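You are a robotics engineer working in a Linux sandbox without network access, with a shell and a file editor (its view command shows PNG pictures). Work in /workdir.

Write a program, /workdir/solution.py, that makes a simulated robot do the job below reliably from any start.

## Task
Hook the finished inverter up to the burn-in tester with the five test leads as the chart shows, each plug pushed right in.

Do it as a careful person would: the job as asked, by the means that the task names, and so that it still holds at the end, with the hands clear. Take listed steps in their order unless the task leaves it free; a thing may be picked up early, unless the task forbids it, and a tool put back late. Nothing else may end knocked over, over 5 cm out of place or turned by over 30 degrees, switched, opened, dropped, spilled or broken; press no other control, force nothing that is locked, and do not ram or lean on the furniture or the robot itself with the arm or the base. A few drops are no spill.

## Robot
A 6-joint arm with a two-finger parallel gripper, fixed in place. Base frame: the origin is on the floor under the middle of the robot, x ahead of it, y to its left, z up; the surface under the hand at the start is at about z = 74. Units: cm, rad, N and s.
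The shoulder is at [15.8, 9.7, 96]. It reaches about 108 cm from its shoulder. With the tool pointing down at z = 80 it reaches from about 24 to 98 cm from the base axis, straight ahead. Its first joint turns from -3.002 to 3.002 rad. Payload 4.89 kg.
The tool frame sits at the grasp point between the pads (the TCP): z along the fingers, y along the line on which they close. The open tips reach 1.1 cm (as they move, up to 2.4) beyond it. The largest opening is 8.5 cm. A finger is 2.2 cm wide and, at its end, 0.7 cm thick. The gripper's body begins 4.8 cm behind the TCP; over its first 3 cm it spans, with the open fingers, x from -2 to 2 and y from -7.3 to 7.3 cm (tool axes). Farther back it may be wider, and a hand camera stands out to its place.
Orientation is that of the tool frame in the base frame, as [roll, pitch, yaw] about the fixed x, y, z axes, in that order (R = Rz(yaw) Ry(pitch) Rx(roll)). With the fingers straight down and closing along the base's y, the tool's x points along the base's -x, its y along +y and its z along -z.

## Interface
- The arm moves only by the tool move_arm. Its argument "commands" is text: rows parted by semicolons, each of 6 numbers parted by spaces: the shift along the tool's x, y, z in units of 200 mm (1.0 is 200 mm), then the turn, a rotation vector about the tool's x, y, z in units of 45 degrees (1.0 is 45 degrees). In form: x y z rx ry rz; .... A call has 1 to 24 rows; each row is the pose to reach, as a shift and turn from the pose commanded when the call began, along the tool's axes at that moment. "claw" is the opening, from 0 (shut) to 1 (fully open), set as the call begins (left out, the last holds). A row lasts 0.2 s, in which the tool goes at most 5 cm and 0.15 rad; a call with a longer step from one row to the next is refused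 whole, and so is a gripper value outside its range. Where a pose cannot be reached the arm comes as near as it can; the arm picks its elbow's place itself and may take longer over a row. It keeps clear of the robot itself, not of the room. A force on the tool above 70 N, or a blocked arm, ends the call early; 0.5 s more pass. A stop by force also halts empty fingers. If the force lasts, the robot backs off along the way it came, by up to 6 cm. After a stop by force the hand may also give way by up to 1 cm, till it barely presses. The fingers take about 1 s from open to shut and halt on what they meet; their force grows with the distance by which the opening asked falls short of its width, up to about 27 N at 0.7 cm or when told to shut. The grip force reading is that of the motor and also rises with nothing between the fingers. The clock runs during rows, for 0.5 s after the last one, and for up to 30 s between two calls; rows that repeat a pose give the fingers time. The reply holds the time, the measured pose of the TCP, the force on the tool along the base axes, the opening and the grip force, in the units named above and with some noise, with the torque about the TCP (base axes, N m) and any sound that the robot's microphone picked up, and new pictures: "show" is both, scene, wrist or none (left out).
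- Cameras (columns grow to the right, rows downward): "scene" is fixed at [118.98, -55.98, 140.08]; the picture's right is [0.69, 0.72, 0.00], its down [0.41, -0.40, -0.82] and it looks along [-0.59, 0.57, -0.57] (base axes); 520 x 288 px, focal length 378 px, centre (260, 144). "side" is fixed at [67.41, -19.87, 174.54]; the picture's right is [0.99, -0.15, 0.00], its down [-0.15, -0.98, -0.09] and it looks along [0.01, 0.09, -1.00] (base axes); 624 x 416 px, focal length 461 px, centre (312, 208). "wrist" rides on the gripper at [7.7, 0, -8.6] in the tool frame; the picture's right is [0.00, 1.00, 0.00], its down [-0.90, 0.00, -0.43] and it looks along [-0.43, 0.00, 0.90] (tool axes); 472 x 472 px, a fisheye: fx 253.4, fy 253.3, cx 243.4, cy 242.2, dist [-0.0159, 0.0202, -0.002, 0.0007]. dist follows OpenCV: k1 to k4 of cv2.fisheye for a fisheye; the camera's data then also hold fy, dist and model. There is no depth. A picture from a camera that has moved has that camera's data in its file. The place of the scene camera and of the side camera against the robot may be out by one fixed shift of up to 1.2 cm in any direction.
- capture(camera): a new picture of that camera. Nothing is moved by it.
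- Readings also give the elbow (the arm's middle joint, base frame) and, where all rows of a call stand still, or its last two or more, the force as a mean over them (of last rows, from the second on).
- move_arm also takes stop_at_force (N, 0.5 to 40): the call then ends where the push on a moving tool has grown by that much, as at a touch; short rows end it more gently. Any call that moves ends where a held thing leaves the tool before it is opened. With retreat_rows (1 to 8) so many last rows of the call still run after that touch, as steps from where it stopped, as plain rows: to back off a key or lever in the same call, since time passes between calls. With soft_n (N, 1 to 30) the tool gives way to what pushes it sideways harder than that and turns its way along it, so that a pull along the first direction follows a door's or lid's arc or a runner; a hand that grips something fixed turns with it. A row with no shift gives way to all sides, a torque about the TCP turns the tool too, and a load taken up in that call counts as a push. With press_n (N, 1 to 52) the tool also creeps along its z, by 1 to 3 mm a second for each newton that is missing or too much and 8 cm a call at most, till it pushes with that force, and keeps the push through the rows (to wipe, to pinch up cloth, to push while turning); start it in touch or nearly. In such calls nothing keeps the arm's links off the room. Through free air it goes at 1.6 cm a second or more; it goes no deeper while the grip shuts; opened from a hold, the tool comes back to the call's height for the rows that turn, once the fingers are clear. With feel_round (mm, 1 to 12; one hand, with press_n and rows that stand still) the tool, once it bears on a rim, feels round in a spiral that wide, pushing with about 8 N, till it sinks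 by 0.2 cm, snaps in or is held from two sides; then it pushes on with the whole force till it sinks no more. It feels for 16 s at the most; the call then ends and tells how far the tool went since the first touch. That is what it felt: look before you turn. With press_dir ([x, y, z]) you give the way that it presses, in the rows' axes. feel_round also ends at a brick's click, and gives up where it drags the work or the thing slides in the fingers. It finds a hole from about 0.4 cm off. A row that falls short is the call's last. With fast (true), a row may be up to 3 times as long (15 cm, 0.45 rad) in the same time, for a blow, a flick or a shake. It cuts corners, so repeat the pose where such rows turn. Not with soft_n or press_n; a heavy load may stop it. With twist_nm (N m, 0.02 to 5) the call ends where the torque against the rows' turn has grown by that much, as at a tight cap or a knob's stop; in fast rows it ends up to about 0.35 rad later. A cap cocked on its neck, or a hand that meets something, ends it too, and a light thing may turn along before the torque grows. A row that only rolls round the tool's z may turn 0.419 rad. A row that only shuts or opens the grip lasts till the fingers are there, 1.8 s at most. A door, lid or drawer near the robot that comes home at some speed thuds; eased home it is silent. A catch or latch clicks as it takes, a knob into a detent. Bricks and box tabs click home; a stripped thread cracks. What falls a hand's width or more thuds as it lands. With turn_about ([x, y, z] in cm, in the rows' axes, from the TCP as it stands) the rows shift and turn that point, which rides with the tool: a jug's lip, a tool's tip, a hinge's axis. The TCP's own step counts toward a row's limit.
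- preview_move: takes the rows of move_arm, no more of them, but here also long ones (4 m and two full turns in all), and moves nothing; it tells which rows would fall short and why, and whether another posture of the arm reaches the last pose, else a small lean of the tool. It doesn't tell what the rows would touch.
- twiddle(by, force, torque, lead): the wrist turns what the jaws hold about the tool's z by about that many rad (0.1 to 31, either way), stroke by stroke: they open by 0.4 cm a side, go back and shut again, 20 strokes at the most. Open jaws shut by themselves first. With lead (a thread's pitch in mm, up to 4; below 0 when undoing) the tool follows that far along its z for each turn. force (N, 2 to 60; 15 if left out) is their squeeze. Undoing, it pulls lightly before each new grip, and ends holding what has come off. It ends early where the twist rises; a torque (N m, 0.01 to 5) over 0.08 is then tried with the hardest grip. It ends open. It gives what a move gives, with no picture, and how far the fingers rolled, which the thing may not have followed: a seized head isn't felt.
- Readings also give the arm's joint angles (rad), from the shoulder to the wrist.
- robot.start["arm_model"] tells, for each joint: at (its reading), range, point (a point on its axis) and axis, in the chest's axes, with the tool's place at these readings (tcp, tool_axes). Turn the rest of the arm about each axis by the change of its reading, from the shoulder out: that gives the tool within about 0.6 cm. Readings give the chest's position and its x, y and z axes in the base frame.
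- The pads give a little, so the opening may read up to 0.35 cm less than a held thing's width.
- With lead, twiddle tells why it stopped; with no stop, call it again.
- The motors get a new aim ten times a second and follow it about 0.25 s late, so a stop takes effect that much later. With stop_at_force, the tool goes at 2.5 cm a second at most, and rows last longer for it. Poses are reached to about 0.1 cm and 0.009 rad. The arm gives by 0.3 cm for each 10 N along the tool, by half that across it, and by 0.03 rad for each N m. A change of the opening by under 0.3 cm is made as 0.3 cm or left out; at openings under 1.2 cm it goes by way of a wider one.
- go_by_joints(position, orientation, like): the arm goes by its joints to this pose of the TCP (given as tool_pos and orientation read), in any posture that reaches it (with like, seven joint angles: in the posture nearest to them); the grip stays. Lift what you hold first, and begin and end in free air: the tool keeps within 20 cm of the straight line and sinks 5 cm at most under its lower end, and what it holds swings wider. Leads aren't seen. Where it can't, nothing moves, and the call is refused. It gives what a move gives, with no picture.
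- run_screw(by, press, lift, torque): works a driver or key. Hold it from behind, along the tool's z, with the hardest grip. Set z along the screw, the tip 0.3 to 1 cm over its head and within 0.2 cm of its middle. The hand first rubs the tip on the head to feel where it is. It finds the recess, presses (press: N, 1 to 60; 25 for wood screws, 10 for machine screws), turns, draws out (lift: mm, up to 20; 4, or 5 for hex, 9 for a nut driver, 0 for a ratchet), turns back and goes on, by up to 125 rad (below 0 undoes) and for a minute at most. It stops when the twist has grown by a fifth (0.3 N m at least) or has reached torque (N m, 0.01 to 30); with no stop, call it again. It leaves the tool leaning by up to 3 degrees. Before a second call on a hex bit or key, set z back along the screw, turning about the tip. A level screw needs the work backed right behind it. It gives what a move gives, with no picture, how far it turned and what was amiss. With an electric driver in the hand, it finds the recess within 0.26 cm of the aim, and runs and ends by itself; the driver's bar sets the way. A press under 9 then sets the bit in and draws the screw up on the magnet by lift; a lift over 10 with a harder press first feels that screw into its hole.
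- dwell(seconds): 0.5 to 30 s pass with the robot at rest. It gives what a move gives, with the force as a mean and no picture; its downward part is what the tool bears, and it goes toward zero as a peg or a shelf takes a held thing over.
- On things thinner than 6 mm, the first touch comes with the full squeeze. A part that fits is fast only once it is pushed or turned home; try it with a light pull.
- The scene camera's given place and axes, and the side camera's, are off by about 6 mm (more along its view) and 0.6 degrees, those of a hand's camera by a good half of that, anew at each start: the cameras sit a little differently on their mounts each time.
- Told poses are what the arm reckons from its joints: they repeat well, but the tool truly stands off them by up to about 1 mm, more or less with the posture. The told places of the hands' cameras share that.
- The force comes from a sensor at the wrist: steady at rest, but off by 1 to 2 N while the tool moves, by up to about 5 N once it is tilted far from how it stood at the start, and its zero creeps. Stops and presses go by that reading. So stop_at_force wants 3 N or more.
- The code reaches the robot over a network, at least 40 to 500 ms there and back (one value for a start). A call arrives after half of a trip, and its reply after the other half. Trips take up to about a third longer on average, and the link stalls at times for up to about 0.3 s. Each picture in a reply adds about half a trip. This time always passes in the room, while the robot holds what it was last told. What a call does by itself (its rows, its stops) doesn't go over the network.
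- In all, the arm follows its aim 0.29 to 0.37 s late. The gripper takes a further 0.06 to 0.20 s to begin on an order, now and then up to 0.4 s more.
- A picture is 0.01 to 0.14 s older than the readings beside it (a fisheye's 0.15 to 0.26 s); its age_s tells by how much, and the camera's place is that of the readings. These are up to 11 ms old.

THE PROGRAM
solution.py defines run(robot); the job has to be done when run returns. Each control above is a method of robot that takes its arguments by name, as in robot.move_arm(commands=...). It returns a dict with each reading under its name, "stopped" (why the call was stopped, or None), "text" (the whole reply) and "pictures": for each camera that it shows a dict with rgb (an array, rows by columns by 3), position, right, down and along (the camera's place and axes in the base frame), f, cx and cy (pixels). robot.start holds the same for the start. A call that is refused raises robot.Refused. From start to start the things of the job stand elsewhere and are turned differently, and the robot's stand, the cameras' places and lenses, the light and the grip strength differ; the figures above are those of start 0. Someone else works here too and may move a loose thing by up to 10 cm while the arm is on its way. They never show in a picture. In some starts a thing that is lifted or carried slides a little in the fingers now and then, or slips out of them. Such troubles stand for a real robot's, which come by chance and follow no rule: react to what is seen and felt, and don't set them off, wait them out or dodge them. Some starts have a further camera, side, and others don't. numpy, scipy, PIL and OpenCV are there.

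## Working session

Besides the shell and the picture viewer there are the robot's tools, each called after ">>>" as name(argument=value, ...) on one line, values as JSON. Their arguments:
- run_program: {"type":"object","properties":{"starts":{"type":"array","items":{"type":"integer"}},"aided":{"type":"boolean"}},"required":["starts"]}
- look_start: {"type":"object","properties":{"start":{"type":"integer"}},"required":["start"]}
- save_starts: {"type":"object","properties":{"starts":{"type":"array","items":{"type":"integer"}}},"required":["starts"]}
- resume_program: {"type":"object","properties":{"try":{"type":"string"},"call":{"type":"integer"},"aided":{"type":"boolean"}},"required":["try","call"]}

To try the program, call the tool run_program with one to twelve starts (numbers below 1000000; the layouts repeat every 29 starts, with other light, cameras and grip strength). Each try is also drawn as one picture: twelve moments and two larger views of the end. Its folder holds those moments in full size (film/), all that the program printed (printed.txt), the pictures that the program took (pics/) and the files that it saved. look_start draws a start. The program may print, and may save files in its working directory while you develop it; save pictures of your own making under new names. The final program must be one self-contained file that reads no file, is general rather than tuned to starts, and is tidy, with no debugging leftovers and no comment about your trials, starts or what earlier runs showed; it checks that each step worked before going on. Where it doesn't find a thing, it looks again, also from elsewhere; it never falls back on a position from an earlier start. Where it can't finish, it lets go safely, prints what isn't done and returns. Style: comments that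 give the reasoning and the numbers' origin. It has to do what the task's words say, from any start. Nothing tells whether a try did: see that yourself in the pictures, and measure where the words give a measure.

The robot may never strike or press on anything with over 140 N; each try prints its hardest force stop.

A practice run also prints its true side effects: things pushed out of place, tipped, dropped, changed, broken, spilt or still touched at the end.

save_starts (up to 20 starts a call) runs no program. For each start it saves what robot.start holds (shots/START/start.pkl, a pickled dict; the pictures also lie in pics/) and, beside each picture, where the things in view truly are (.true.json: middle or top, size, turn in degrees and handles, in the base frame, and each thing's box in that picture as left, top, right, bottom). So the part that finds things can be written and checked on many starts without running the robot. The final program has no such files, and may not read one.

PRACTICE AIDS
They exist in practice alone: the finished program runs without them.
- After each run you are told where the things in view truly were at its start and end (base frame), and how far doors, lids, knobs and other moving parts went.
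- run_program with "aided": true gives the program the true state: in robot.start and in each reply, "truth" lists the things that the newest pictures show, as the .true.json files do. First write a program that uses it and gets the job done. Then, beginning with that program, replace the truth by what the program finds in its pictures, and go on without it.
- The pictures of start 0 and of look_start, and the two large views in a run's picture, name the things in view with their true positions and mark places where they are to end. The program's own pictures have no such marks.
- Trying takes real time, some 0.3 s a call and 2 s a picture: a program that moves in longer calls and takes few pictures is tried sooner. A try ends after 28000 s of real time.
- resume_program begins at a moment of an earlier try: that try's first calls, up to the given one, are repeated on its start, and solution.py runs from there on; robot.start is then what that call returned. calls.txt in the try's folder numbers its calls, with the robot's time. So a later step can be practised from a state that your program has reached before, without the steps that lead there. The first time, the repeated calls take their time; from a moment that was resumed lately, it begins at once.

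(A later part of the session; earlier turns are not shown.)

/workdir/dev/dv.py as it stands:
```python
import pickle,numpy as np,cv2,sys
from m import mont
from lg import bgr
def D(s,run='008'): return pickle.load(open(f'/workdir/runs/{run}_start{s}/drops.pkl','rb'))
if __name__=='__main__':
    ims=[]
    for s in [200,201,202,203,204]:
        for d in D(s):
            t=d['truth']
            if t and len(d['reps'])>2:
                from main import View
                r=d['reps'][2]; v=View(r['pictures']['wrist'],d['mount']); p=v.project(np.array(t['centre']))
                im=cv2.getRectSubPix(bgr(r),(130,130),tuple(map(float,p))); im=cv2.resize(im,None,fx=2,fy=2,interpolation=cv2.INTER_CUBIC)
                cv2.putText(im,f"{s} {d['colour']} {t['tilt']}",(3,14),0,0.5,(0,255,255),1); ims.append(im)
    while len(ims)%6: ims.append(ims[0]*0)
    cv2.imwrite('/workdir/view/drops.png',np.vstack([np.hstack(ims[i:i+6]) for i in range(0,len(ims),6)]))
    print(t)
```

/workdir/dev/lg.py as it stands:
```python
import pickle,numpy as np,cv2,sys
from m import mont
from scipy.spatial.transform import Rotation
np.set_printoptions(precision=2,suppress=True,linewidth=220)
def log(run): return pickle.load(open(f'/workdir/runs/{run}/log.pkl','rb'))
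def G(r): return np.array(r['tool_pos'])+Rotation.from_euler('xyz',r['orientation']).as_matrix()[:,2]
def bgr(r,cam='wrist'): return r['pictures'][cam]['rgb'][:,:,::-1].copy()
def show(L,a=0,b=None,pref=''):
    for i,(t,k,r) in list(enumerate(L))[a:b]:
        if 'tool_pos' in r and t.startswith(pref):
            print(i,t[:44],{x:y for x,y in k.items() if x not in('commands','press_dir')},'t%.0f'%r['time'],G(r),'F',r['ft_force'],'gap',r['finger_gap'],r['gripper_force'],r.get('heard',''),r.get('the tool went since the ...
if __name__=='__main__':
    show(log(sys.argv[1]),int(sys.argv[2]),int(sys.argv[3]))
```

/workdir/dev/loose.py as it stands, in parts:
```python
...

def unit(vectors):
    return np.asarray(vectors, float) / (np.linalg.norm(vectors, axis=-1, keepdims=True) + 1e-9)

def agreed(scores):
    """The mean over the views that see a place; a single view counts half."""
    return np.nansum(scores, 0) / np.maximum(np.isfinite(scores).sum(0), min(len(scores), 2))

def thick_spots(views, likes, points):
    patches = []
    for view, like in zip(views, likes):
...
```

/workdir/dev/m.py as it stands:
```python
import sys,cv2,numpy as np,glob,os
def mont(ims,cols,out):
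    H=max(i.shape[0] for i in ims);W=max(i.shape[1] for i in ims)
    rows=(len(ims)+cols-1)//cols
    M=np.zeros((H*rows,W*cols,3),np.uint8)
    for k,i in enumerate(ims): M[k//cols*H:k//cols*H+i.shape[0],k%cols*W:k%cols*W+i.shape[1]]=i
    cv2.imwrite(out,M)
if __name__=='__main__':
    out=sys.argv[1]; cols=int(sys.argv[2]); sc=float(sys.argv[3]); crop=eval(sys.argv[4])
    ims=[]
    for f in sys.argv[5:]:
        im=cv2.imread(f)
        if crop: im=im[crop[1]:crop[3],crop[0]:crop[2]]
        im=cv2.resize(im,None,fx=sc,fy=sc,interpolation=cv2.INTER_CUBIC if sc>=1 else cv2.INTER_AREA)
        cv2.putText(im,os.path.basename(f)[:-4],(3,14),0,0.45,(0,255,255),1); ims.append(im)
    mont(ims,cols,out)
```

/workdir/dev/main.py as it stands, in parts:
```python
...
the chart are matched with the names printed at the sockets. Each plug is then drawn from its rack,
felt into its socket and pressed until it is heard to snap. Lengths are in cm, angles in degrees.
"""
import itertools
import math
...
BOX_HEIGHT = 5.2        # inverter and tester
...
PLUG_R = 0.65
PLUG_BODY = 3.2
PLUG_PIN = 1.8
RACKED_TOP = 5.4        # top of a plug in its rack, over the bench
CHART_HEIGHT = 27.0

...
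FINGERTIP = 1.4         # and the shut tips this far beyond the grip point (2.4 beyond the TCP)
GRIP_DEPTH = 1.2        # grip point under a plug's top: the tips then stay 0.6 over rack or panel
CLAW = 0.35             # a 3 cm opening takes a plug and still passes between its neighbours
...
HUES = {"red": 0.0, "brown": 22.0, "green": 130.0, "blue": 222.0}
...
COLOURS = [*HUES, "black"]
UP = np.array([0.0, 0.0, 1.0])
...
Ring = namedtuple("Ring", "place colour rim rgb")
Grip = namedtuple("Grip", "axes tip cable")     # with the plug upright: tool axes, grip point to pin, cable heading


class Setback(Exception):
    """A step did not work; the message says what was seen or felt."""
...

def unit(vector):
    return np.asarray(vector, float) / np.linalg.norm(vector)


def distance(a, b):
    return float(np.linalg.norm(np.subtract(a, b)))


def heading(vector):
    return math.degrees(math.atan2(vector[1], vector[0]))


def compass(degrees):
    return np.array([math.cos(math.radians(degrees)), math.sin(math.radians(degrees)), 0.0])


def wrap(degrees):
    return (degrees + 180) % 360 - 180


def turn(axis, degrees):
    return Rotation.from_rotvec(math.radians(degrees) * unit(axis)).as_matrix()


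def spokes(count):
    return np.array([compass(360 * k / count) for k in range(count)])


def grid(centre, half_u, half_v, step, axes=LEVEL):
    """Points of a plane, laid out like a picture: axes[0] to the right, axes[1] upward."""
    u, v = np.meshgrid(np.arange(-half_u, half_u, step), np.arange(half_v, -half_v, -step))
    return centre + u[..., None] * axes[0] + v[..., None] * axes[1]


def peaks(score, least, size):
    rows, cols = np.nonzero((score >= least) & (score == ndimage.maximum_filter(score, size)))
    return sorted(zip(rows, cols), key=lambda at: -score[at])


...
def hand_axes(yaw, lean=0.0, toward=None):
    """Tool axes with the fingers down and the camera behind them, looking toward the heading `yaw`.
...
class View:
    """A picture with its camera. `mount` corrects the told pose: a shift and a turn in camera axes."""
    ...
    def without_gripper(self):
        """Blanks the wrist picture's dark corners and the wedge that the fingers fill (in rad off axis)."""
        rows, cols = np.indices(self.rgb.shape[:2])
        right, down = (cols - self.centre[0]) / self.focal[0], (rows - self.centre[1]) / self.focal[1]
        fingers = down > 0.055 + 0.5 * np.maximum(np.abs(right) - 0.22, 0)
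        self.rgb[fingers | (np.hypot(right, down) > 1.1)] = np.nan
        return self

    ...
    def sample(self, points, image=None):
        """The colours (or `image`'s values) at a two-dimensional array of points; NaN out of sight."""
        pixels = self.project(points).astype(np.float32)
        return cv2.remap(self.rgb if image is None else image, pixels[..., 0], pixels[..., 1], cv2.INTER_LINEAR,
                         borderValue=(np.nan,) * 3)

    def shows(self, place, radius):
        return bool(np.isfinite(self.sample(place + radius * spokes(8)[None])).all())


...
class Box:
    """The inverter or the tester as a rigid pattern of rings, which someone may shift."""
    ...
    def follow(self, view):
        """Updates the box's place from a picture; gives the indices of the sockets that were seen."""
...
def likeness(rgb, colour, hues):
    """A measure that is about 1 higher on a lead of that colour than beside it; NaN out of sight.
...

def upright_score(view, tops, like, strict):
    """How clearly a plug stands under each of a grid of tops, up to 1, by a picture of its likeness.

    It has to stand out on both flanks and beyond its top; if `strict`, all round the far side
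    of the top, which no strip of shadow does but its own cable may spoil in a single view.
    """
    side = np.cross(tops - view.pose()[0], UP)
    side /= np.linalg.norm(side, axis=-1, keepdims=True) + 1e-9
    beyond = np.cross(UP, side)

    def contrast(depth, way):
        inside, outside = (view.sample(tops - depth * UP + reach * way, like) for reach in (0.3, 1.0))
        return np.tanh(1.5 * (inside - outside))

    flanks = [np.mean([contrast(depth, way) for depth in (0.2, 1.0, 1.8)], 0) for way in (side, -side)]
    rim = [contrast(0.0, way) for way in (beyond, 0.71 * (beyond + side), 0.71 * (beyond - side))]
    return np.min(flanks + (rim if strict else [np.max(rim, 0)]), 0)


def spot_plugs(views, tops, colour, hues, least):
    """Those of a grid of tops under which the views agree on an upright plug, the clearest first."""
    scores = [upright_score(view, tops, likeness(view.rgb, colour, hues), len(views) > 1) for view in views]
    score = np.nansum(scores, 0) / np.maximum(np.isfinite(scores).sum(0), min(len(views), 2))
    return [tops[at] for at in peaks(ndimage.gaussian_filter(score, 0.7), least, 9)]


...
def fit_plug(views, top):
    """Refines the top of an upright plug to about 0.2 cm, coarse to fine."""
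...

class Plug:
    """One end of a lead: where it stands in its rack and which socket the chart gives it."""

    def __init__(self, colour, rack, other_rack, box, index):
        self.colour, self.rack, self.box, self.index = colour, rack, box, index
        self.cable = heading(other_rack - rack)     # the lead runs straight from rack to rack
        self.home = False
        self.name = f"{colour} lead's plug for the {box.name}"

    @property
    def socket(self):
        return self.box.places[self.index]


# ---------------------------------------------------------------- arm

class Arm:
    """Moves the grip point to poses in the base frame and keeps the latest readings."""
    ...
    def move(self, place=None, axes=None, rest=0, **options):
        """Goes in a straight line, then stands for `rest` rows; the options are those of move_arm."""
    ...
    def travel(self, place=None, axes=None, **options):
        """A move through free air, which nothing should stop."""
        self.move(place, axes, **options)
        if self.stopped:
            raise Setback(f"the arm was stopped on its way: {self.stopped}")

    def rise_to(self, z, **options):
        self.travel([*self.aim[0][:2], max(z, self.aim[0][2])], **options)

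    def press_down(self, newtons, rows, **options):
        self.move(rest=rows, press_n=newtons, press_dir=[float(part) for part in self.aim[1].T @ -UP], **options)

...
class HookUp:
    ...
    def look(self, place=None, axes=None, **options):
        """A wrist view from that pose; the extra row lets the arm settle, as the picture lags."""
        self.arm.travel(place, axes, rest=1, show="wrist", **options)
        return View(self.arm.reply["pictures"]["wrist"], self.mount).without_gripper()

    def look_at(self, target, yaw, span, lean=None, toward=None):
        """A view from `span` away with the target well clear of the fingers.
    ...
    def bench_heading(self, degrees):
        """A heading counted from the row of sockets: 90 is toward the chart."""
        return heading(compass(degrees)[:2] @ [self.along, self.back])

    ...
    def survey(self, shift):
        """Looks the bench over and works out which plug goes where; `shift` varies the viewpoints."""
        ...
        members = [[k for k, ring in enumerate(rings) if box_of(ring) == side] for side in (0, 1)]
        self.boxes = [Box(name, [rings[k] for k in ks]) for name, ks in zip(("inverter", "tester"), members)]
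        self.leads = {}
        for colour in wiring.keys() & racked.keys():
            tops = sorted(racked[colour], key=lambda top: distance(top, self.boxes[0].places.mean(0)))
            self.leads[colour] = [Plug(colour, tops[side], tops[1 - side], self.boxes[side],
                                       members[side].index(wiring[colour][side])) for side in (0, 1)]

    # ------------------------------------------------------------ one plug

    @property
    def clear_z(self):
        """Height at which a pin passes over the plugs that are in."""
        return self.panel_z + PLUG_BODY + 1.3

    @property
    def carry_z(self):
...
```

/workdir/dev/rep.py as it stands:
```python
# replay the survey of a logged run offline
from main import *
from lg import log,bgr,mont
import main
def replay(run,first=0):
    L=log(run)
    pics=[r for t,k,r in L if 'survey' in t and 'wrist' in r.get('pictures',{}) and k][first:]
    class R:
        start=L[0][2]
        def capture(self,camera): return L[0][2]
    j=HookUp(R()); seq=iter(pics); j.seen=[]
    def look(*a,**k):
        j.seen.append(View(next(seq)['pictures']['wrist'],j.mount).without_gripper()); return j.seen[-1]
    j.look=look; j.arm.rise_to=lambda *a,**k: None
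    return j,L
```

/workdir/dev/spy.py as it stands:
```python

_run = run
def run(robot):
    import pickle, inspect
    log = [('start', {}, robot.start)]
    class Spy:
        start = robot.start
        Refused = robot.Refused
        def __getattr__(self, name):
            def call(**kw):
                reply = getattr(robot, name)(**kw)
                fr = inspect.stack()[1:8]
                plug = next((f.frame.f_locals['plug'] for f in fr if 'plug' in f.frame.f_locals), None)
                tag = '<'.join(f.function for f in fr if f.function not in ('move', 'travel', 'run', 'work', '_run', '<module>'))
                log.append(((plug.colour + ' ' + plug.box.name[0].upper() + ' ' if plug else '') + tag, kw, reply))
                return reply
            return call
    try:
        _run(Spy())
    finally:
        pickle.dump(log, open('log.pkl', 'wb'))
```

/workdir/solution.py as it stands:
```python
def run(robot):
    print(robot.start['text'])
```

View /workdir/view/a.png

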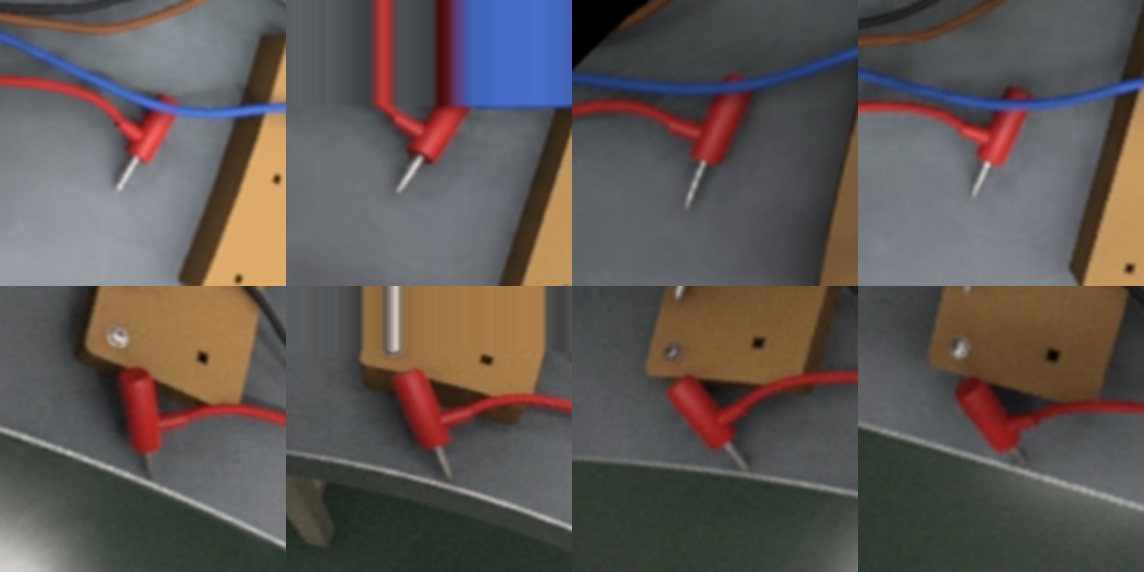

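```bash
cd /workdir/dev; cat > edit1.py <<'E'
s=open('main_v1.py').read()
def rep(a,b,n=1):
    global s
    assert s.count(a)>=1,a
    s=s.replace(a,b)
rep('''felt into its socket and pressed until it is heard to snap. Lengths are in cm, angles in degrees.
"""
import itertools''','''felt into its socket and pressed until it is heard to snap. A plug that slips away is searched for,
picked up and stood upright again. Lengths are in cm, angles in degrees.
"""
import contextlib
import itertools''')
rep('''PLUG_PIN = 1.8
''','''PLUG_PIN = 1.8
SLEEVE_AT = 2.3         # the cable's sleeve leaves the plug's side this far under its top
''')
rep('''GRIP_DEPTH = 1.2 ''','''FINGER_HALF = 1.1       # half a finger's width
GRIP_DEPTH = 1.2 ''')
rep('''Grip = namedtuple("Grip", "axes tip cable")     # with the plug upright: tool axes, grip point to pin, cable heading
''','''Pose = namedtuple("Pose", "top axis cable score")   # of a plug: top face, ways toward pin and cable, clarity up to 1
Grip = namedtuple("Grip", "axes tip")               # for going in: the tool's axes, from grip point to the pin's tip
''')
rep('''def unit(vector):
    return np.asarray(vector, float) / np.linalg.norm(vector)
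''','''def unit(vectors):
    return np.asarray(vectors, float) / (np.linalg.norm(vectors, axis=-1, keepdims=True) + 1e-9)
''')
rep('''def peaks(score, least, size):
    rows, cols = np.nonzero((score >= least) & (score == ndimage.maximum_filter(score, size)))
    return sorted(zip(rows, cols), key=lambda at: -score[at])
''','''def peaks(score, least, size):
    found = zip(*np.nonzero((score >= least) & (score == ndimage.maximum_filter(score, size))))
    return sorted(found, key=lambda at: -score[at])
''')
rep('''    side = np.cross(tops - view.pose()[0], UP)
    side /= np.linalg.norm(side, axis=-1, keepdims=True) + 1e-9
''','''    side = unit(np.cross(tops - view.pose()[0], UP))
''')
rep('''def upright_score(''','''def agreed(scores):
    """The mean over the views that show a place; if just one of several does, it counts half."""
    return np.nansum(scores, 0) / np.maximum(np.isfinite(scores).sum(0), min(len(scores), 2))


def upright_score(''')
rep('''    score = np.nansum(scores, 0) / np.maximum(np.isfinite(scores).sum(0), min(len(views), 2))
    return [tops[at] for at in peaks(ndimage.gaussian_filter(score, 0.7), least, 9)]''','''    return [tops[at] for at in peaks(ndimage.gaussian_filter(agreed(scores), 0.7), least, 9)]''')
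a=s.index('class Plug:'); b=s.index('# ---------------------------------------------------------------- arm')
s=s[:a]+'''class Sighting:
    """Several views of one lead, for finding a plug that may lie anyhow."""

    def __init__(self, views, colour, hues):
        self.pictures = [(view, likeness(view.rgb, colour, hues)) for view in views]

    def thick_spots(self, points):
        """Those of a block of points where the lead is thicker than its cable but not as wide as a ring."""
        patches = []
        for view, like in self.pictures:
            scale = view.focal[0] / (view.pose()[0][2] - points[..., 2].mean())     # pixels a cm
            discs = [cv2.getStructuringElement(cv2.MORPH_ELLIPSE, (2 * round(r * scale) + 1,) * 2) for r in (0.35, 1.0)]
            narrow, wide = (cv2.morphologyEx(np.nan_to_num(like, nan=np.nanmin(like)), cv2.MORPH_OPEN, disc)
                            for disc in discs)
            patch = np.where(np.isfinite(like), np.tanh(1.5 * (narrow - wide)), np.nan)
            patches.append([view.sample(layer, patch) for layer in points])
        return [points[at] for at in peaks(ndimage.gaussian_filter(agreed(patches), 1.0), 0.2, 7)]

    def body_score(self, middles, axes, blur):
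        """How well each body's outline parts the lead's colour from the rest and lies on an edge."""
        scores = []
        for view, like in self.pictures:
            sight = unit(middles - view.pose()[0])
            side = unit(np.cross(sight, axes))
            ahead, bulge = np.cross(side, sight), np.cross(side, axes)
            bulge *= np.sign(np.sum(bulge * ahead, -1, keepdims=True))      # where an end's rim sticks out
            outline = [(at * axes + way * PLUG_R * side, way * side)
                       for way in (1, -1) for at in (-1.3, -0.45, 0.45, 1.3)]
            outline += [(way * (PLUG_BODY / 2 * axes + PLUG_R * (u * bulge + v * side)), way * (u * ahead + v * side))
                        for way in (1, -1) for u, v, _ in map(compass, (-60, -20, 20, 60))]
            offsets, outward = np.moveaxis(np.array(outline), 1, 0)
            # The hue bleeds over an outline, so it is compared farther out than the plain colours.
            inner, outer = (view.sample(middles + offsets + gap * outward, like) for gap in (-blur - 0.1, blur + 0.2))
            near, far = (view.sample(middles + offsets + gap * outward) for gap in (-blur, blur))
            contrast = np.tanh(1.5 * (inner - outer))
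            edge = np.sqrt(np.linalg.norm(near - far, axis=-1) / 100).clip(0, 1) * (contrast > -0.1)
            parts = ((contrast + edge) / 2).reshape(4, 4, -1).mean(1)       # two flanks, two ends
            scores.append(0.7 * parts.mean(0) + 0.3 * parts[:2].min(0))     # any edge makes one flank
        return agreed(scores)

    def with_cable(self, top, axis, body_score=1.0):
        """The pose of the plug with that top and axis, turned so that its sleeve shows best."""
        across = unit(np.cross(axis, [0.1, 0.2, 1.0]))      # with any vector that the axis is unlikely to be
        ways = spokes(48)[:, :2] @ [across, np.cross(axis, across)]
        sleeves = top + SLEEVE_AT * axis + np.linspace(0.95, 2.0, 4)[:, None, None] * ways
        scores = []
        for view, like in self.pictures:
            beside = 0.55 * unit(np.cross(top - view.pose()[0], ways))
            on, left, right = (view.sample(sleeves + way * beside, like) for way in (0, 1, -1))
            scores.append(np.tanh(1.5 * (on - np.maximum(left, right))).mean(0))
        score = ndimage.gaussian_filter1d(agreed(scores), 1.0, mode="wrap")
        # A ring has no sleeve and a crossing of cables no body, so both have to show.
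        return Pose(top, axis, ways[score.argmax()], body_score ** 2 * score.max())

    def fit(self, near):
        """The best pose near a place, by trying ever smaller changes of the dozen best so far."""
        random = np.random.default_rng(0)
        middles, axes = near[None], UP[None]
        for spread, swing, blur in ((0.7, 9.0, 0.25), (0.4, 0.4, 0.2), (0.3, 0.25, 0.15),
                                    (0.2, 0.15, 0.12), (0.1, 0.1, 0.08), (0.05, 0.05, 0.08)):
            parents = random.integers(len(middles), size=1500)
            middles = np.r_[middles, middles[parents] + random.normal(0, spread, (len(parents), 3))]
            axes = np.r_[axes, unit(axes[parents] + random.normal(0, swing, (len(parents), 3)))]
            scores = self.body_score(middles, axes, blur)
            best = np.argsort(-scores)[:12]
            middles, axes = middles[best], axes[best]
        # The sleeve is near the pin, which tells the two ends apart.
        return max((self.with_cable(middles[0] - PLUG_BODY / 2 * axis, axis, max(scores.max(), 0))
                    for axis in (axes[0], -axes[0])), key=lambda pose: pose.score)


class Plug:
    """One end of a lead: where it stands in its rack and which socket the chart gives it."""

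    def __init__(self, colour, rack, other_rack, box, index):
        self.colour, self.box, self.index = colour, box, index
        self.name = f"{colour} lead's plug for the {box.name}"
        self.rack = Pose(rack, -UP, unit(other_rack - rack), 1.0)       # the lead runs straight from rack to rack
        self.tries = 0
        self.home = False

    @property
    def socket(self):
        return self.box.places[self.index]


'''+s[b:]
a=s.index('    # ------------------------------------------------------------ one plug')
s=s[:a]+open('tail.txt').read()
open('main.py','w').write(s)
E
cat > tail.txt <<'E'
    # ------------------------------------------------------------ an upright plug

    @property
    def clear_z(self):
        """Height at which a pin passes over the plugs that are in."""
        return self.panel_z + PLUG_BODY + 1.3

    @property
    def carry_z(self):
        return self.clear_z + PLUG_PIN + PLUG_BODY - GRIP_DEPTH

    def partner(self, plug):
        return next(end for end in self.leads[plug.colour] if end is not plug)

    def cable_heading(self, plug):
        """The way the cable should leave the socket: to the front, where it covers no other socket.

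        It slants toward the lead's other end, and by more where it must pass a socket in front.
        """
        ahead = (plug.socket - plug.box.places) @ self.back
        slant = 55 if ahead.max() > 4 else 22
        return self.bench_heading(-90 + math.copysign(slant, (self.partner(plug).socket - plug.socket) @ self.along))

    def grip_axes(self, pose):
        """Tool axes with a finger on either side of an upright plug's cable."""
        yaw = heading(pose.cable * math.copysign(1, pose.cable @ self.along))
        # Pointing straight down the arm reaches 98 cm at most, so farther out the hand leans outward.
        return hand_axes(np.clip(yaw, *heading(self.along) + np.array([-45, 45])),
                         20 if np.hypot(*pose.top[:2]) > 80 else 0)

    def sight_in_rack(self, plug):
        """The plug's pose after a last look from close by."""
        axes, top = self.grip_axes(plug.rack), plug.rack.top
        self.arm.rise_to(self.carry_z)
        view = self.look([*(top - 2 * axes[:, 0])[:2], self.carry_z], axes, claw=CLAW)
        if not spot_plugs([view], grid(top, 1.5, 1.5, 0.25), plug.colour, self.hues, 0.25):
            raise Setback("it is not in its rack")
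        seen = fit_plug([view], top)
        # If it has not moved, two sightings are better than one.
        return plug.rack._replace(top=(seen + top) / 2 if distance(seen, top) < 0.5 else seen)

    def draw_out(self, plug, pose):
        """Grips an upright plug and lifts it out of its hole."""
        axes, top = self.grip_axes(pose), pose.top
        self.arm.travel([*top[:2], max(top[2] + 3, self.panel_z + 3)], axes, claw=CLAW)
        self.arm.move(top - GRIP_DEPTH * UP, stop_at_force=6)
        if self.arm.stopped:    # a finger on the cable's sleeve still leaves enough of the plug to grip
            if self.arm.place[2] > top[2]:
                raise Setback("the fingers met something on their way down to it")
            self.arm.travel(self.arm.place + 0.2 * UP)
        self.arm.move(claw=0)
        if not self.arm.holds_plug():
            raise Setback(f"the fingers shut to {self.arm.gap} cm, not on the plug")
        tip = (top[2] - self.arm.place[2] - PLUG_BODY - PLUG_PIN) * UP
        # Once the pin is out it rises toward the other end, which keeps the lead slack, and away
        # from the bench's edge, as far as 9 cm short of the sockets.
        self.arm.travel(self.arm.aim[0] + (PLUG_PIN + 0.6) * UP)
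        ahead = top + 5 * plug.rack.cable + max((self.centre - top) @ self.back - 9, 0) * self.back
        self.arm.travel(np.r_[ahead[:2], self.clear_z] - tip)
        # The hand turns the cable to its heading as far as it can while it faces away from the robot.
        swings = [wrap(self.bench_heading(yaw) - heading(-axes[:, 0])) for yaw in range(-70, 71)]
        swing = min(swings, key=lambda by: abs(wrap(heading(pose.cable) + by - self.cable_heading(plug))))
        return Grip(turn(UP, swing) @ axes, tip)

    def hover(self, plug, grip):
        """Brings the pin over its socket, wherever the box stands by now."""
        for _ in range(4):
            expected = plug.socket
            view = self.look(np.r_[expected[:2], self.clear_z] - grip.tip, grip.axes)
            if not self.arm.holds_plug():
                raise Setback("it slipped out of the fingers")
            seen = plug.box.follow(view)
            if (plug.index in seen or len(seen) >= 3) and distance(plug.socket, expected) < 1.0:
                return
            if len(seen) < 3:       # from higher up the whole box shows
                plug.box.follow(self.look(self.arm.aim[0] + 6 * UP))
        raise Setback("its socket was not found")

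    def push_in(self, plug, grip, forces):
        """Feels the pin into the socket, presses with rising forces until it snaps home, and lets go."""
        for spiral in (4, 8, 12):
            self.hover(plug, grip)
            mouth = plug.socket - grip.tip      # the grip point when the pin is level with the panel
            snaps = self.arm.snaps
            self.arm.travel(mouth + 0.9 * UP)
            self.arm.move(mouth - 0.8 * UP, stop_at_force=4)
            self.arm.press_down(forces[0], 9, feel_round=spiral)
            if self.arm.snaps > snaps or mouth[2] - self.arm.place[2] > 0.6:    # a pin enters 0.5 cm freely
                for newtons in forces[1:]:
                    if self.arm.snaps == snaps:
                        self.arm.press_down(newtons, 9)
                plug.home = self.arm.snaps > snaps
                self.arm.move(claw=CLAW)
                self.arm.rise_to(self.carry_z)
                return
            self.arm.rise_to(self.carry_z)
        raise Setback("the pin did not find the hole")

    def press_on_top(self, plug):
        """Pushes a plug that stands proud right in with the shut fingertips, where it cannot slide."""
        axes = self.hand_over(plug.socket, self.bench_heading(0))
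        seated = plug.socket + PLUG_BODY * UP - FINGERTIP * axes[:, 2]
        snaps = self.arm.snaps
        self.arm.travel([*seated[:2], self.carry_z], axes, claw=0, rest=4)
        self.arm.move(seated - 0.6 * UP, stop_at_force=4)
        if self.arm.stopped:
            self.arm.press_down(48, 12)     # the firmest push fit takes 45 N
            plug.home = self.arm.snaps > snaps or abs(self.arm.place[2] - seated[2]) < 0.4
        self.arm.rise_to(self.carry_z)
        if not plug.home:
            raise Setback("it does not sit in its socket")

    # ------------------------------------------------------------ a stray plug

    @property
    def free_spot(self):
        """A bare place on the inverter's top, behind its sockets and in reach of every lead."""
        return self.boxes[0].places.mean(0) + 4.5 * self.along + 6.5 * self.back

    def hand_over(self, place, yaw):
        """Tool axes as near to straight down as the arm's reach of 98 cm allows there."""
        return hand_axes(yaw, np.clip(2 * (np.hypot(*place[:2]) - 92), 0, 20), heading(place))

    def views_round(self, place, offsets, span):
        """Views of places on the panels' level, at offsets from `place` along the row and toward the chart."""
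        self.arm.rise_to(self.carry_z, claw=CLAW)
        return [self.look_at(np.r_[place[:2], self.panel_z] + u * self.along + v * self.back,
                             self.bench_heading(-75), span) for u, v in offsets]

    def scan(self, shift=0):
        """Six views that show each part of the bench at least twice."""
        offsets = np.array([(-18, -15), (-18, -3), (0, -3), (0, -15), (18, -15), (18, -3)])
        views = self.views_round(self.centre, offsets + shift, 26)
        for box in self.boxes:
            box.follow(min(views, key=lambda view: distance(view.pose()[0], box.places.mean(0))))
        return views

    def close_up(self, plug, place):
        """Views from four sides, slanting enough to show how the plug tilts."""
        return Sighting(self.views_round(place, [(-10, -2), (0, -7), (9, -2), (0, 6)], 18), plug.colour, self.hues)

    def search(self, plug):
        """The pose of a plug that is not where it should be."""
        partner = self.partner(plug)
        other = partner.socket if partner.home else partner.rack.top
        sighting = Sighting(self.scan(plug.tries % 3 - 1), plug.colour, self.hues)
        block = np.array([grid(self.centre - 9 * self.back + z * UP, 38, 23, 0.4, [self.along, self.back])
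                          for z in np.arange(-BOX_HEIGHT - 0.8, PLUG_BODY, 0.4)])
        guesses = [sighting.fit(spot) for spot in sighting.thick_spots(block)[:30]]
        guesses = [guess for guess in guesses if distance(guess.top[:2], other[:2]) > 1.2]
        poses = []
        while guesses and len(poses) < 4 and not any(pose.score > SURE for pose in poses):
            guess = max(guesses, key=lambda pose: pose.score)
            guesses = [pose for pose in guesses if distance(pose.top, guess.top) > 3.5]
            middle = guess.top + PLUG_BODY / 2 * guess.axis
            poses.append(self.close_up(plug, middle).fit(middle))
        poses = [pose for pose in poses if pose.score > SURE / 2 and distance(pose.top[:2], other[:2]) > 1.2]
        if not poses:
            raise Setback("it was not found")
        return max(poses, key=lambda pose: pose.score)

    def pinch(self, place, yaw):
        """Shuts the fingers with their tips at `place`, lifts, and tells whether they hold something.

        It also gives the grip point and the tool's axes as they were at the grip.
        """
        # The last joint stops 175 degrees to either side of this heading, so the hand turns in two halves.
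        yaw = heading(place) - 15 + np.clip(wrap(yaw - heading(place) + 15), -165, 165)
        half, axes = (self.hand_over(place, part) for part in (yaw / 2, yaw))
        target = place - FINGERTIP * axes[:, 2]
        above = [*target[:2], self.carry_z]
        self.arm.travel(above, half, claw=CLAW)
        self.arm.travel(above, axes)
        self.arm.move(target, stop_at_force=4)
        if self.arm.stopped:    # shutting moves the tips on a little
            self.arm.travel(self.arm.place + 0.2 * UP)
        if self.arm.place[2] < target[2] + 0.7:
            self.arm.move(claw=0)
        gripped = self.arm.place
        self.arm.travel(above)
        self.arm.travel(above, half)
        return (gripped, axes) if self.arm.holds_something() else None

    def pick_up(self, plug, pose):
        """Lifts a stray plug with the camera on the side of its pin; gives its top and axis in the tool's axes.

        Where the fingers cannot get down beside it they try further along it, and then take its cable.
        """
        # An upright plug mostly leans on the front of a box, so there the fingers close along the row.
        toward_pin = compass(heading(pose.axis + 0.25 * pose.axis[2] * self.back))
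        flatness = 1 - pose.axis[2] ** 2
        # The pads cover the top 1.6 cm, short of the sleeve, and reach 0.5 cm under a level axis.
        tips = pose.top + 1.6 * pose.axis - flatness * (FINGER_HALF * toward_pin + 0.5 * UP)
        grips = [(tips + shift * toward_pin, heading(-toward_pin)) for shift in (0, 0.7, -0.7)]
        grips += [(pose.top + SLEEVE_AT * pose.axis + out * pose.cable - 0.4 * UP, heading(pose.cable))
                  for out in (2.1, 3.2)]
        for place, yaw in grips[::-1] if plug.tries % 3 == 1 else grips:
            held = self.pinch(place, yaw)
            if held:
                gripped, axes = held
                return (pose.top - gripped) @ axes, pose.axis @ axes
        raise Setback("the fingers could not get hold of it")

    def regrip(self, top, axis):
        """Lays the plug flat and swings the hand down round it, so that it can be held upright afterwards.

        The fingers open only a little meanwhile: between them the cable cannot turn the plug away.
        """
        yaw, first = self.bench_heading(0), 90 - math.degrees(math.atan2(axis[0], axis[2]))
        axes = hand_axes(yaw, -first)
        laid = self.free_spot + PLUG_R * UP     # its top face; the pin points toward the robot
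        self.arm.travel([*(laid - axes @ top)[:2], self.carry_z], axes)
        self.arm.move(laid - axes @ top, stop_at_force=4)
        if not self.arm.holds_plug():
            raise Setback("it slipped out of the fingers")
        self.arm.move(claw=CAGE)
        # The fingertips' low corner moves up to 1.2 cm along the plug, late enough to miss the sleeve.
        for lean in np.linspace(first, REGRIP_LEAN, 4)[1:]:
            axes = hand_axes(yaw, -lean)
            corner = self.free_spot + (0.6 - 1.8 * (lean / REGRIP_LEAN) ** 2) * self.along + 0.25 * UP
            self.arm.travel(corner + axes @ [FINGER_HALF, 0, -FINGERTIP], axes)
        self.arm.move(self.arm.aim[0] - 0.8 * UP, stop_at_force=4)
        self.arm.travel(self.arm.place + 0.05 * UP)
        self.arm.move(claw=0)
        if not self.arm.holds_plug():
            raise Setback("it was missed at the second grip")
        # A turn of 30 degrees keeps the hand, which leans toward the robot, off the row of sockets.
        upright = turn(UP, 30) @ turn(np.cross(self.along, UP), 90)
        tip = laid - (PLUG_BODY + PLUG_PIN) * self.along - self.arm.place
        self.arm.rise_to(self.carry_z + 1)
        return Grip(upright @ axes, upright @ tip)

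    def let_go(self):
        """Opens the hand safely: what it holds is first set down, slanting so that it falls flat."""
        if self.arm.holds_something():
            with contextlib.suppress(Setback):      # else it is set down where the hand is
                self.arm.rise_to(self.carry_z)
                self.arm.travel([*self.free_spot[:2], self.carry_z], hand_axes(self.bench_heading(0), -40))
            self.arm.move([*self.arm.place[:2], self.panel_z - BOX_HEIGHT], stop_at_force=4)
        self.arm.move(claw=CLAW)
        self.arm.move([*self.arm.place[:2], max(self.arm.place[2], self.carry_z)])

    def stand_in_socket(self, plug, pose):
        """Stands a stray plug loosely in its socket, from where it can be gripped as in its rack."""
        top, axis = self.pick_up(plug, pose)
        if pose.score < SURE or not self.arm.holds_plug() or not -0.5 < axis[2] < 0.7:
            raise Setback("it lay awkwardly and is first laid flat")
        self.push_in(plug, self.regrip(top, axis), [14])

    # ------------------------------------------------------------ all of it

    def connect(self, plug):
        """One try at getting a plug home, from wherever it is."""
        pose = self.sight_in_rack(plug) if plug.tries == 1 else self.search(plug)
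        upright = pose.axis[2] < -0.95
        if not (upright and distance(pose.top[:2], plug.socket[:2]) < 0.8):
            if not (upright and distance(pose.top, plug.rack.top) < 1.5 and plug.tries % 3):
                self.stand_in_socket(plug, pose)
                if plug.home:
                    return
                top = plug.socket + (PLUG_BODY + 0.8) * UP
                pose = self.close_up(plug, top).with_cable(top, -UP)
            self.push_in(plug, self.draw_out(plug, pose), [30, 40])
        if not plug.home:
            self.press_on_top(plug)

    def connect_lead(self, ends):
        """While one end goes in the other is still racked, so the order with more slack is taken.

        The ends take turns after three tries: putting one in also draws a stray one to a new place.
        """
        order = min(ends, ends[::-1], key=lambda pair: distance(pair[0].socket, pair[1].rack.top))
        for plug in order * 2:
            for _ in range(3):
                if plug.home:
                    break
                plug.tries += 1
                try:
                    self.connect(plug)
                except (Setback, self.robot.Refused) as setback:
                    print(f"The {plug.name}: {setback}.")
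                    self.let_go()

    def check(self):
        """Looks whether the plugs that went in still stand in their sockets; true if all ten do."""
        views = self.scan()
        for colour, ends in self.leads.items():
            sighting = Sighting(views, colour, self.hues)
            for plug in ends:
                middles = grid(plug.socket + PLUG_BODY / 2 * UP, 0.35, 0.35, 0.1).reshape(-1, 3)
                score = sighting.body_score(middles, np.tile(UP, (len(middles), 1)), 0.15).max()
                plug.home = plug.home and score > 0.3
        return all(plug.home for ends in self.leads.values() for plug in ends)

    def work(self):
        for shift in ([0, 0, 0], [2, -2, 2], [-2, 1, -2], [0, -3, 0]):
            try:
                self.survey(np.array(shift))
            except Setback as setback:
                print(f"Survey: {setback}.")
            if len(self.leads) == len(COLOURS):
                break
        for _ in range(3 if self.leads else 0):
            # The lead nearest the boxes goes first, so that none is drawn across a racked one.
            for ends in sorted(self.leads.values(), key=lambda pair: -pair[0].rack.top @ self.back):
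                self.connect_lead(ends)
            if self.check():
                break

    def report(self):
        undone = [f"{colour} lead" for colour in COLOURS if colour not in self.leads]
        undone += [plug.name for ends in self.leads.values() for plug in ends if not plug.home]
        print("Not done: " + ", ".join(undone) + "." if undone else "All five leads are plugged in.")


def run(robot):
    job = HookUp(robot)
    try:
        job.work()
    except (Setback, robot.Refused) as setback:
        print(f"Stopped: {setback}.")
        job.let_go()
    job.report()
E
python - <<'E'
s=open('edit1.py').read()
s=s.replace("open('main.py','w')","""rep('''ROW_SHIFT, ROW_TURN = 4.5''','''CAGE = 0.21             # 1.8 cm: a lying plug is free but cannot roll or turn away
REGRIP_LEAN = 60        # the most that keeps the gripper's body over the plugs that are in
ROW_SHIFT, ROW_TURN = 4.5''')
rep('''COLOURS = [*HUES, "black"]
''','''COLOURS = [*HUES, "black"]
SURE = 0.16             # a stray plug's score when body and sleeve show by 0.6 and 0.45
''')
rep('''    def holds_plug(self):''','''    def holds_something(self):
        return 0.15 < self.gap < 2.5 and self.reply["gripper_force"] > 5

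    def holds_plug(self):''')
rep('''        self.boxes = [Box(name''','''        colours = wiring.keys() & racked.keys()
        if len(colours) < len(self.leads):
            raise Setback("it showed less than the one before")
        self.boxes = [Box(name''')
rep('for colour in wiring.keys() & racked.keys():','for colour in colours:')
open('main.py','w')""")
open('edit1.py','w').write(s)
E
python edit1.py; wc -l main.py; python -m pyflakes main.py 2>&1 | head
cat > tl.py <<'E'
from main import *
from dv import D
import time,sys
np.set_printoptions(precision=2,suppress=True,linewidth=200)
pres=[];abse=[]
for s,run in [(s,'009') for s in range(205,211)]+[(208,'010')]:
    for d in D(s,run):
        t=d['truth']; t0=time.time()
        V=[View(r['pictures']['wrist'],d['mount']).without_gripper() for r in d['reps']]
        S=Sighting(V[:6],d['colour'],d['hues'])
        block=np.array([grid(d['centre']+[0,-9,z],38,23,0.4) for z in np.arange(-6,3.2,0.4)])
        seeds=S.thick_spots(block); C=np.array(t['centre'])
        poses=sorted([S.fit(p) for p in seeds[:30]],key=lambda p:-p.score)
        poses=[p for p in poses if distance(p.top[:2],d['fixed'][:2])>1.2]
        good=[(i,round(p.score,2)) for i,p in enumerate(poses) if distance(p.top+2*p.axis,C)<1.8]; bad=[p.score for p in poses if distance(p.top+2*p.axis,C)>=1.8]
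        p=Sighting(V[6:],d['colour'],d['hues']).fit(poses[good[0][0]].top+1.6*poses[good[0][0]].axis if good else C)
        print(s,d['colour'][:3],len(seeds),'good',np.array(good[:1]),'bad',np.array(bad[:2]),'fine %.2f err %.1f'%(p.score,distance(p.top+2.5*p.axis,C)),'%.0fs'%(time.time()-t0))
        for places,cols in d['sockets']:
            for q,c in zip(places,cols):
                if c==d['colour']:
                    m=grid(q+1.6*UP,.35,.35,.1).reshape(-1,3); sc=S.body_score(m,np.tile(UP,(len(m),1)),0.15).max()
                    (pres if distance(q,d['fixed'])<0.6 else abse).append(sc)
print(np.sort(pres),np.sort(abse))
E
python tl.py
```

```text
1041 main.py
python3.13: No module named pyflakes
205 gre 6 good [[0.   0.21]] bad [0.04 0.03] fine 0.26 err 0.3 2s
205 blu 4 good [[0.   0.34]] bad [0.02 0.01] fine 0.50 err 0.0 1s
205 bro 5 good [[1.   0.07]] bad [0.08 0.  ] fine 0.19 err 0.1 1s
205 bla 112 good [[0.   0.41]] bad [0.15 0.12] fine 0.41 err 0.3 6s
205 red 7 good [[0.   0.18]] bad [0.09 0.08] fine 0.37 err 0.2 2s
206 gre 5 good [[0.   0.44]] bad [0.03 0.  ] fine 0.53 err 0.1 1s
206 blu 4 good [[0.   0.48]] bad [0.02 0.  ] fine 0.50 err 0.2 1s
206 bro 5 good [[0.   0.19]] bad [0.08 0.  ] fine 0.29 err 0.1 1s
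206 bla 122 good [[0.   0.62]] bad [0.24 0.19] fine 0.46 err 0.2 7s
206 red 7 good [[0.   0.26]] bad [0.12 0.06] fine 0.44 err 0.3 2s
207 gre 5 good [[0.   0.19]] bad [0.04 0.  ] fine 0.18 err 0.1 1s
207 blu 5 good [[0.   0.23]] bad [0.02 0.01] fine 0.47 err 0.2 1s
207 bro 6 good [[0.   0.17]] bad [0.06 0.05] fine 0.22 err 0.1 2s
207 bla 120 good [[0.   0.55]] bad [0.18 0.16] fine 0.47 err 0.1 7s
207 red 10 good [[0.   0.14]] bad [0.1 0.1] fine 0.35 err 0.0 2s
208 gre 6 good [[0.   0.21]] bad [0.04 0.  ] fine 0.20 err 0.1 2s
208 blu 12 good [[0.   0.35]] bad [0.07 0.07] fine 0.53 err 0.0 3s
208 bro 8 good [[0.   0.21]] bad [0.07 0.05] fine 0.17 err 0.1 2s
208 bla 102 good [[0.   0.54]] bad [0.18 0.13] fine 0.46 err 0.2 6s
208 red 8 good [[0.   0.13]] bad [0.08 0.08] fine 0.43 err 0.1 2s
209 gre 6 good [[0.   0.07]] bad [0.03 0.02] fine 0.32 err 0.1 2s
209 blu 5 good [[0.   0.26]] bad [0.12 0.06] fine 0.49 err 0.2 1s
209 bro 7 good [[0.   0.23]] bad [0.04 0.01] fine 0.23 err 0.1 2s
209 bla 104 good [[2.  0.1]] bad [0.14 0.12] fine 0.10 err 2.0 7s
209 red 8 good [[0.   0.11]] bad [0.07 0.05] fine 0.23 err 0.5 2s
210 gre 5 good [[0.   0.19]] bad [0.04 0.03] fine 0.20 err 0.1 1s
210 blu 3 good [[0.   0.22]] bad [0.02] fine 0.42 err 0.1 1s
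210 bro 6 good [[0.   0.52]] bad [0.03 0.01] fine 0.51 err 0.0 2s
210 bla 121 good [] bad [0.3  0.17] fine 0.08 err 0.4 6s
210 red 8 good [[0.   0.21]] bad [0.07 0.06] fine 0.40 err 0.2 2s
208 gre 6 good [[0.   0.21]] bad [0.04 0.01] fine 0.21 err 0.3 2s
208 blu 12 good [[0.   0.36]] bad [0.06 0.06] fine 0.47 err 0.4 3s
208 bro 4 good [[0.   0.17]] bad [0.05 0.  ] fine 0.30 err 0.4 1s
208 bla 96 good [[0.   0.42]] bad [0.13 0.12] fine 0.49 err 0.2 6s
208 red 7 good [[0.   0.15]] bad [0.1  0.07] fine 0.39 err 0.2 2s
[0.3  0.3  0.32 0.37 0.5  0.51 0.53 0.54 0.54 0.55 0.55 0.58 0.6  0.61 0.61 0.62 0.64 0.64 0.65 0.66 0.66 0.67 0.67 0.68 0.69 0.7  0.7  0.73 0.73 0.74 0.75 0.75 0.75 0.77 0.78] [0.22 0.26 0.27 0.32 0.32 0.32 0.34 0.34 0.34 0.34 0.34 0.34 0.35 0.36 0.37 0.37 0.37 0.37 0.38 0.38 0.38 0.38 0.38 0.38 0.38 0.38 0.39 0.39 0.39 0.39 0.4  0.4  0.41 0.41 0.42 0.42 0.43 0.43 0.43
 0.44 0.44 0.45 0.45 0.45 0.46 0.46 0.49 0.49 0.52]
```

```bash
cd /workdir/dev; cat > tl2.py <<'E'
from main import *
from dv import D
np.set_printoptions(precision=2,suppress=True,linewidth=200)
pres=[];abse=[]
for s,run in [(s,'009') for s in range(205,211)]+[(208,'010')]:
    for d in D(s,run):
        V=[View(r['pictures']['wrist'],d['mount']).without_gripper() for r in d['reps']]
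        S=Sighting(V[:6],d['colour'],d['hues'])
        for places,cols in d['sockets']:
            for q,c in zip(places,cols):
                if c==d['colour']:
                    top=q+(PLUG_BODY-0.2)*UP
                    sc=[np.tanh(1.5*(np.median(v.sample(top+0.3*spokes(8)[None],l))-np.median(v.sample(q+2.2*spokes(16)[None],l)))) for v,l in S.pictures]
                    (pres if distance(q,d['fixed'])<0.6 else abse).append((float(agreed(sc)),np.nanmin(sc),np.isfinite(sc).sum()))
                    if distance(q,d['fixed'])<0.6 and agreed(sc)<0.7: print(s,d['colour'],np.array(sc))
print(np.sort(pres,0).T,'\n',np.sort(abse,0).T)
E
python tl2.py
```

```text
[[0.84 0.84 0.88 0.89 0.89 0.89 0.89 0.9  0.9  0.9  0.9  0.9  0.9  0.9  0.9  0.9  0.9  0.9  0.9  0.9  0.9  0.9  0.9  0.9  0.9  0.9  0.9  0.9  1.   1.   1.   1.   1.   1.   1.  ]
 [0.73 0.75 0.85 0.87 0.87 0.88 0.89 0.89 0.9  0.9  0.9  0.9  0.9  0.9  0.9  0.9  0.9  0.9  0.9  0.9  0.9  0.9  0.9  0.9  0.9  0.9  0.9  0.9  1.   1.   1.   1.   1.   1.   1.  ]
 [2.   2.   2.   2.   2.   2.   2.   2.   2.   2.   2.   2.   3.   3.   3.   3.   3.   3.   3.   3.   3.   3.   3.   3.   3.   3.   3.   3.   4.   4.   4.   4.   4.   4.   5.  ]] 
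 [[-0.01  0.    0.    0.    0.    0.    0.    0.    0.    0.    0.    0.    0.01  0.02  0.06  0.11  0.11  0.18  0.2   0.23  0.24  0.27  0.28  0.29  0.3   0.3   0.3   0.36  0.39  0.4   0.4   0.4
   0.41  0.43  0.45  0.45  0.45  0.47  0.48  0.48  0.49  0.49  0.49  0.51  0.6   0.6   0.6   0.6   0.6 ]
 [-0.13 -0.11 -0.08 -0.06 -0.05 -0.04 -0.04 -0.04 -0.03 -0.03 -0.02 -0.   -0.    0.    0.    0.    0.    0.    0.    0.    0.    0.    0.    0.    0.    0.    0.    0.    0.    0.    0.    0.
   0.    0.    0.    0.    0.    0.    0.    0.    0.    0.    0.    0.    0.    0.    0.03  0.9   0.9 ]
 [ 1.    1.    2.    2.    2.    2.    2.    2.    2.    2.    2.    2.    2.    2.    2.    3.    3.    3.    3.    3.    3.    3.    3.    3.    3.    3.    3.    3.    3.    3.    3.    3.
   3.    3.    3.    3.    3.    3.    3.    3.    3.    4.    4.    4.    4.    4.    4.    4.    5.  ]]
```

```bash
cd /workdir/dev; python - <<'E'
s=open('main.py').read()
def rep(a,b):
    global s
    assert s.count(a)==1,a
    s=s.replace(a,b)
rep('''    def thick_spots(self, points):''','''    def stands_in(self, socket):
        """Whether all views show the lead's colour where a plug's top would be; a bare ring fools only one."""
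        top, panel = socket + (PLUG_BODY - 0.2) * UP + 0.3 * spokes(8), socket + 2.2 * spokes(16)
        contrasts = [np.median(view.sample(top[None], like)) - np.median(view.sample(panel[None], like))
                     for view, like in self.pictures if view.shows(top[0], 0.7) and view.shows(socket, 2.3)]
        return min(contrasts, default=0) > 0.4

    def thick_spots(self, points):''')
rep('''            sighting = Sighting(views, colour, self.hues)
            for plug in ends:
                middles = grid(plug.socket + PLUG_BODY / 2 * UP, 0.35, 0.35, 0.1).reshape(-1, 3)
                score = sighting.body_score(middles, np.tile(UP, (len(middles), 1)), 0.15).max()
                plug.home = plug.home and score > 0.3
''','''            for plug in ends:
                plug.home = plug.home and Sighting(views, colour, self.hues).stands_in(plug.socket)
''')
rep('[(-18, -15), (-18, -3), (0, -3), (0, -15), (18, -15), (18, -3)]','[(-17, -13), (-17, 0), (0, 0), (0, -13), (18, -13), (18, 0)]')
rep('''        partner = self.partner(plug)
        other = partner.socket if partner.home else partner.rack.top
        sighting =''','''        partner = self.partner(plug)
        other = partner.socket if partner.home else partner.rack.top

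        def possible(pose):     # neither the lead's other end nor sunk in a box, as a ring seems to be
            middle = pose.top + PLUG_BODY / 2 * pose.axis
            sunk = middle[2] < self.panel_z + 0.3 and any(distance(middle[:2], place[:2]) < 2.2
                                                          for box in self.boxes for place in box.places)
            return not sunk and distance(middle[:2], other[:2]) > 1.2

        sighting =''')
rep('''        guesses = [sighting.fit(spot) for spot in sighting.thick_spots(block)[:30]]
        guesses = [guess for guess in guesses if distance(guess.top[:2], other[:2]) > 1.2]
''','''        guesses = [guess for guess in map(sighting.fit, sighting.thick_spots(block)[:30]) if possible(guess)]
''')
rep('''        poses = []
        while guesses and len(poses) < 4 and not any(pose.score > SURE for pose in poses):
            guess = max(guesses, key=lambda pose: pose.score)
            guesses = [pose for pose in guesses if distance(pose.top, guess.top) > 3.5]
            middle = guess.top + PLUG_BODY / 2 * guess.axis
            poses.append(self.close_up(plug, middle).fit(middle))
        poses = [pose for pose in poses if pose.score > SURE / 2 and distance(pose.top[:2], other[:2]) > 1.2]
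        if not poses:
            raise Setback("it was not found")
        return max(poses, key=lambda pose: pose.score)
''','''        best = None
        for _ in range(4):      # from close by a guess looks up to twice as clear as from afar
            guess = max(guesses, key=lambda pose: pose.score, default=None)
            if guess is None or 2 * guess.score < (best.score if best else SURE / 4):
                break
            guesses = [other_guess for other_guess in guesses if distance(other_guess.middle, guess.middle) > 2.5]
            pose = self.close_up(plug, guess.middle).fit(guess.middle)
            if possible(pose) and pose.score > (best.score if best else SURE / 2):
                best = pose
        if best is None:
            raise Setback("it was not found")
        return best
''')
rep('''            middle = pose.top + PLUG_BODY / 2 * pose.axis
            sunk = middle[2] < self.panel_z + 0.3 and any(distance(middle[:2], place[:2]) < 2.2
                                                          for box in self.boxes for place in box.places)
            return not sunk and distance(middle[:2], other[:2]) > 1.2
''','''            on_ring = any(distance(pose.middle[:2], place[:2]) < 2.2 for box in self.boxes for place in box.places)
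            return distance(pose.middle[:2], other[:2]) > 1.2 and not (on_ring and pose.middle[2] < self.panel_z + 0.3)
''')
rep('''Pose = namedtuple("Pose", "top axis cable score")   # of a plug: top face, ways toward pin and cable, clarity up to 1
Grip = namedtuple("Grip", "axes tip")               # for going in: the tool's axes, from grip point to the pin's tip
''','''Grip = namedtuple("Grip", "axes tip")   # for going in: the tool's axes, and from the grip point to the pin's tip


class Pose(namedtuple("Pose", "top axis cable score")):
    """Of a plug: its top face, the ways toward its pin and along its cable, and how clearly it showed."""

    @property
    def middle(self):
        return self.top + PLUG_BODY / 2 * self.axis
''')
open('main.py','w').write(s)
E
cat > force.py <<'E'

_plain = run
def run(robot):
    seed = int(abs(robot.start['pictures']['scene']['position'][0]) * 1000)
    rng = np.random.default_rng(seed)
    draw, travel, search = HookUp.draw_out, Arm.travel, HookUp.search
    plan = {(c, ['inverter', 'tester'][rng.integers(2)]): rng.uniform(0, 1) ** 1.5 * 2 for c in rng.choice(COLOURS, NDROPS, replace=False)}
    state = dict(phase=None)
    def draw_out(self, plug, pose):
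        state.update(phase=plan.pop((plug.colour, plug.box.name), None), count=0)
        return draw(self, plug, pose)
    def dropping(self, place=None, axes=None, **kw):
        if state['phase'] is not None and self.holds_plug():
            state['count'] += 1
            f = state['phase'] - (state['count'] - 2)
            if f < 1:
                state['phase'] = None; p0, R0 = self.aim
                R = R0 if axes is None else R0 @ Rotation.from_rotvec(f * Rotation.from_matrix(R0.T @ axes).as_rotvec()).as_matrix()
                travel(self, p0 + f * (np.array(place) - p0), R)
                self.move(claw=0.22, rest=2); self.move(claw=0)
                raise Setback('FORCED DROP')
        travel(self, place, axes, **kw)
    def searching(self, plug):
        p = search(self, plug)
        print(' found', (p.middle - self.centre + [71, 5.2, 79.2]).round(1), 'tilt %d pin %d score %.2f' % (np.degrees(np.arccos(-p.axis[2])), heading(p.axis), p.score))
        return p
    HookUp.draw_out, Arm.travel, HookUp.search = draw_out, dropping, searching
    try: _plain(robot)
    finally: HookUp.draw_out, Arm.travel, HookUp.search = draw, travel, search
NDROPS = 3
E
cat > rp.py <<'E'
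from rep import *
for s in (100,108):
    j,L=replay(f'007_start{s}'); j.survey(np.zeros(3)); print(len(j.leads), j.free_spot)
E
python rp.py; cat main.py force.py spy.py > ../solution.py
```

```text
5 [65.8  15.02 79.37]
5 [70.74 15.11 79.37]
```

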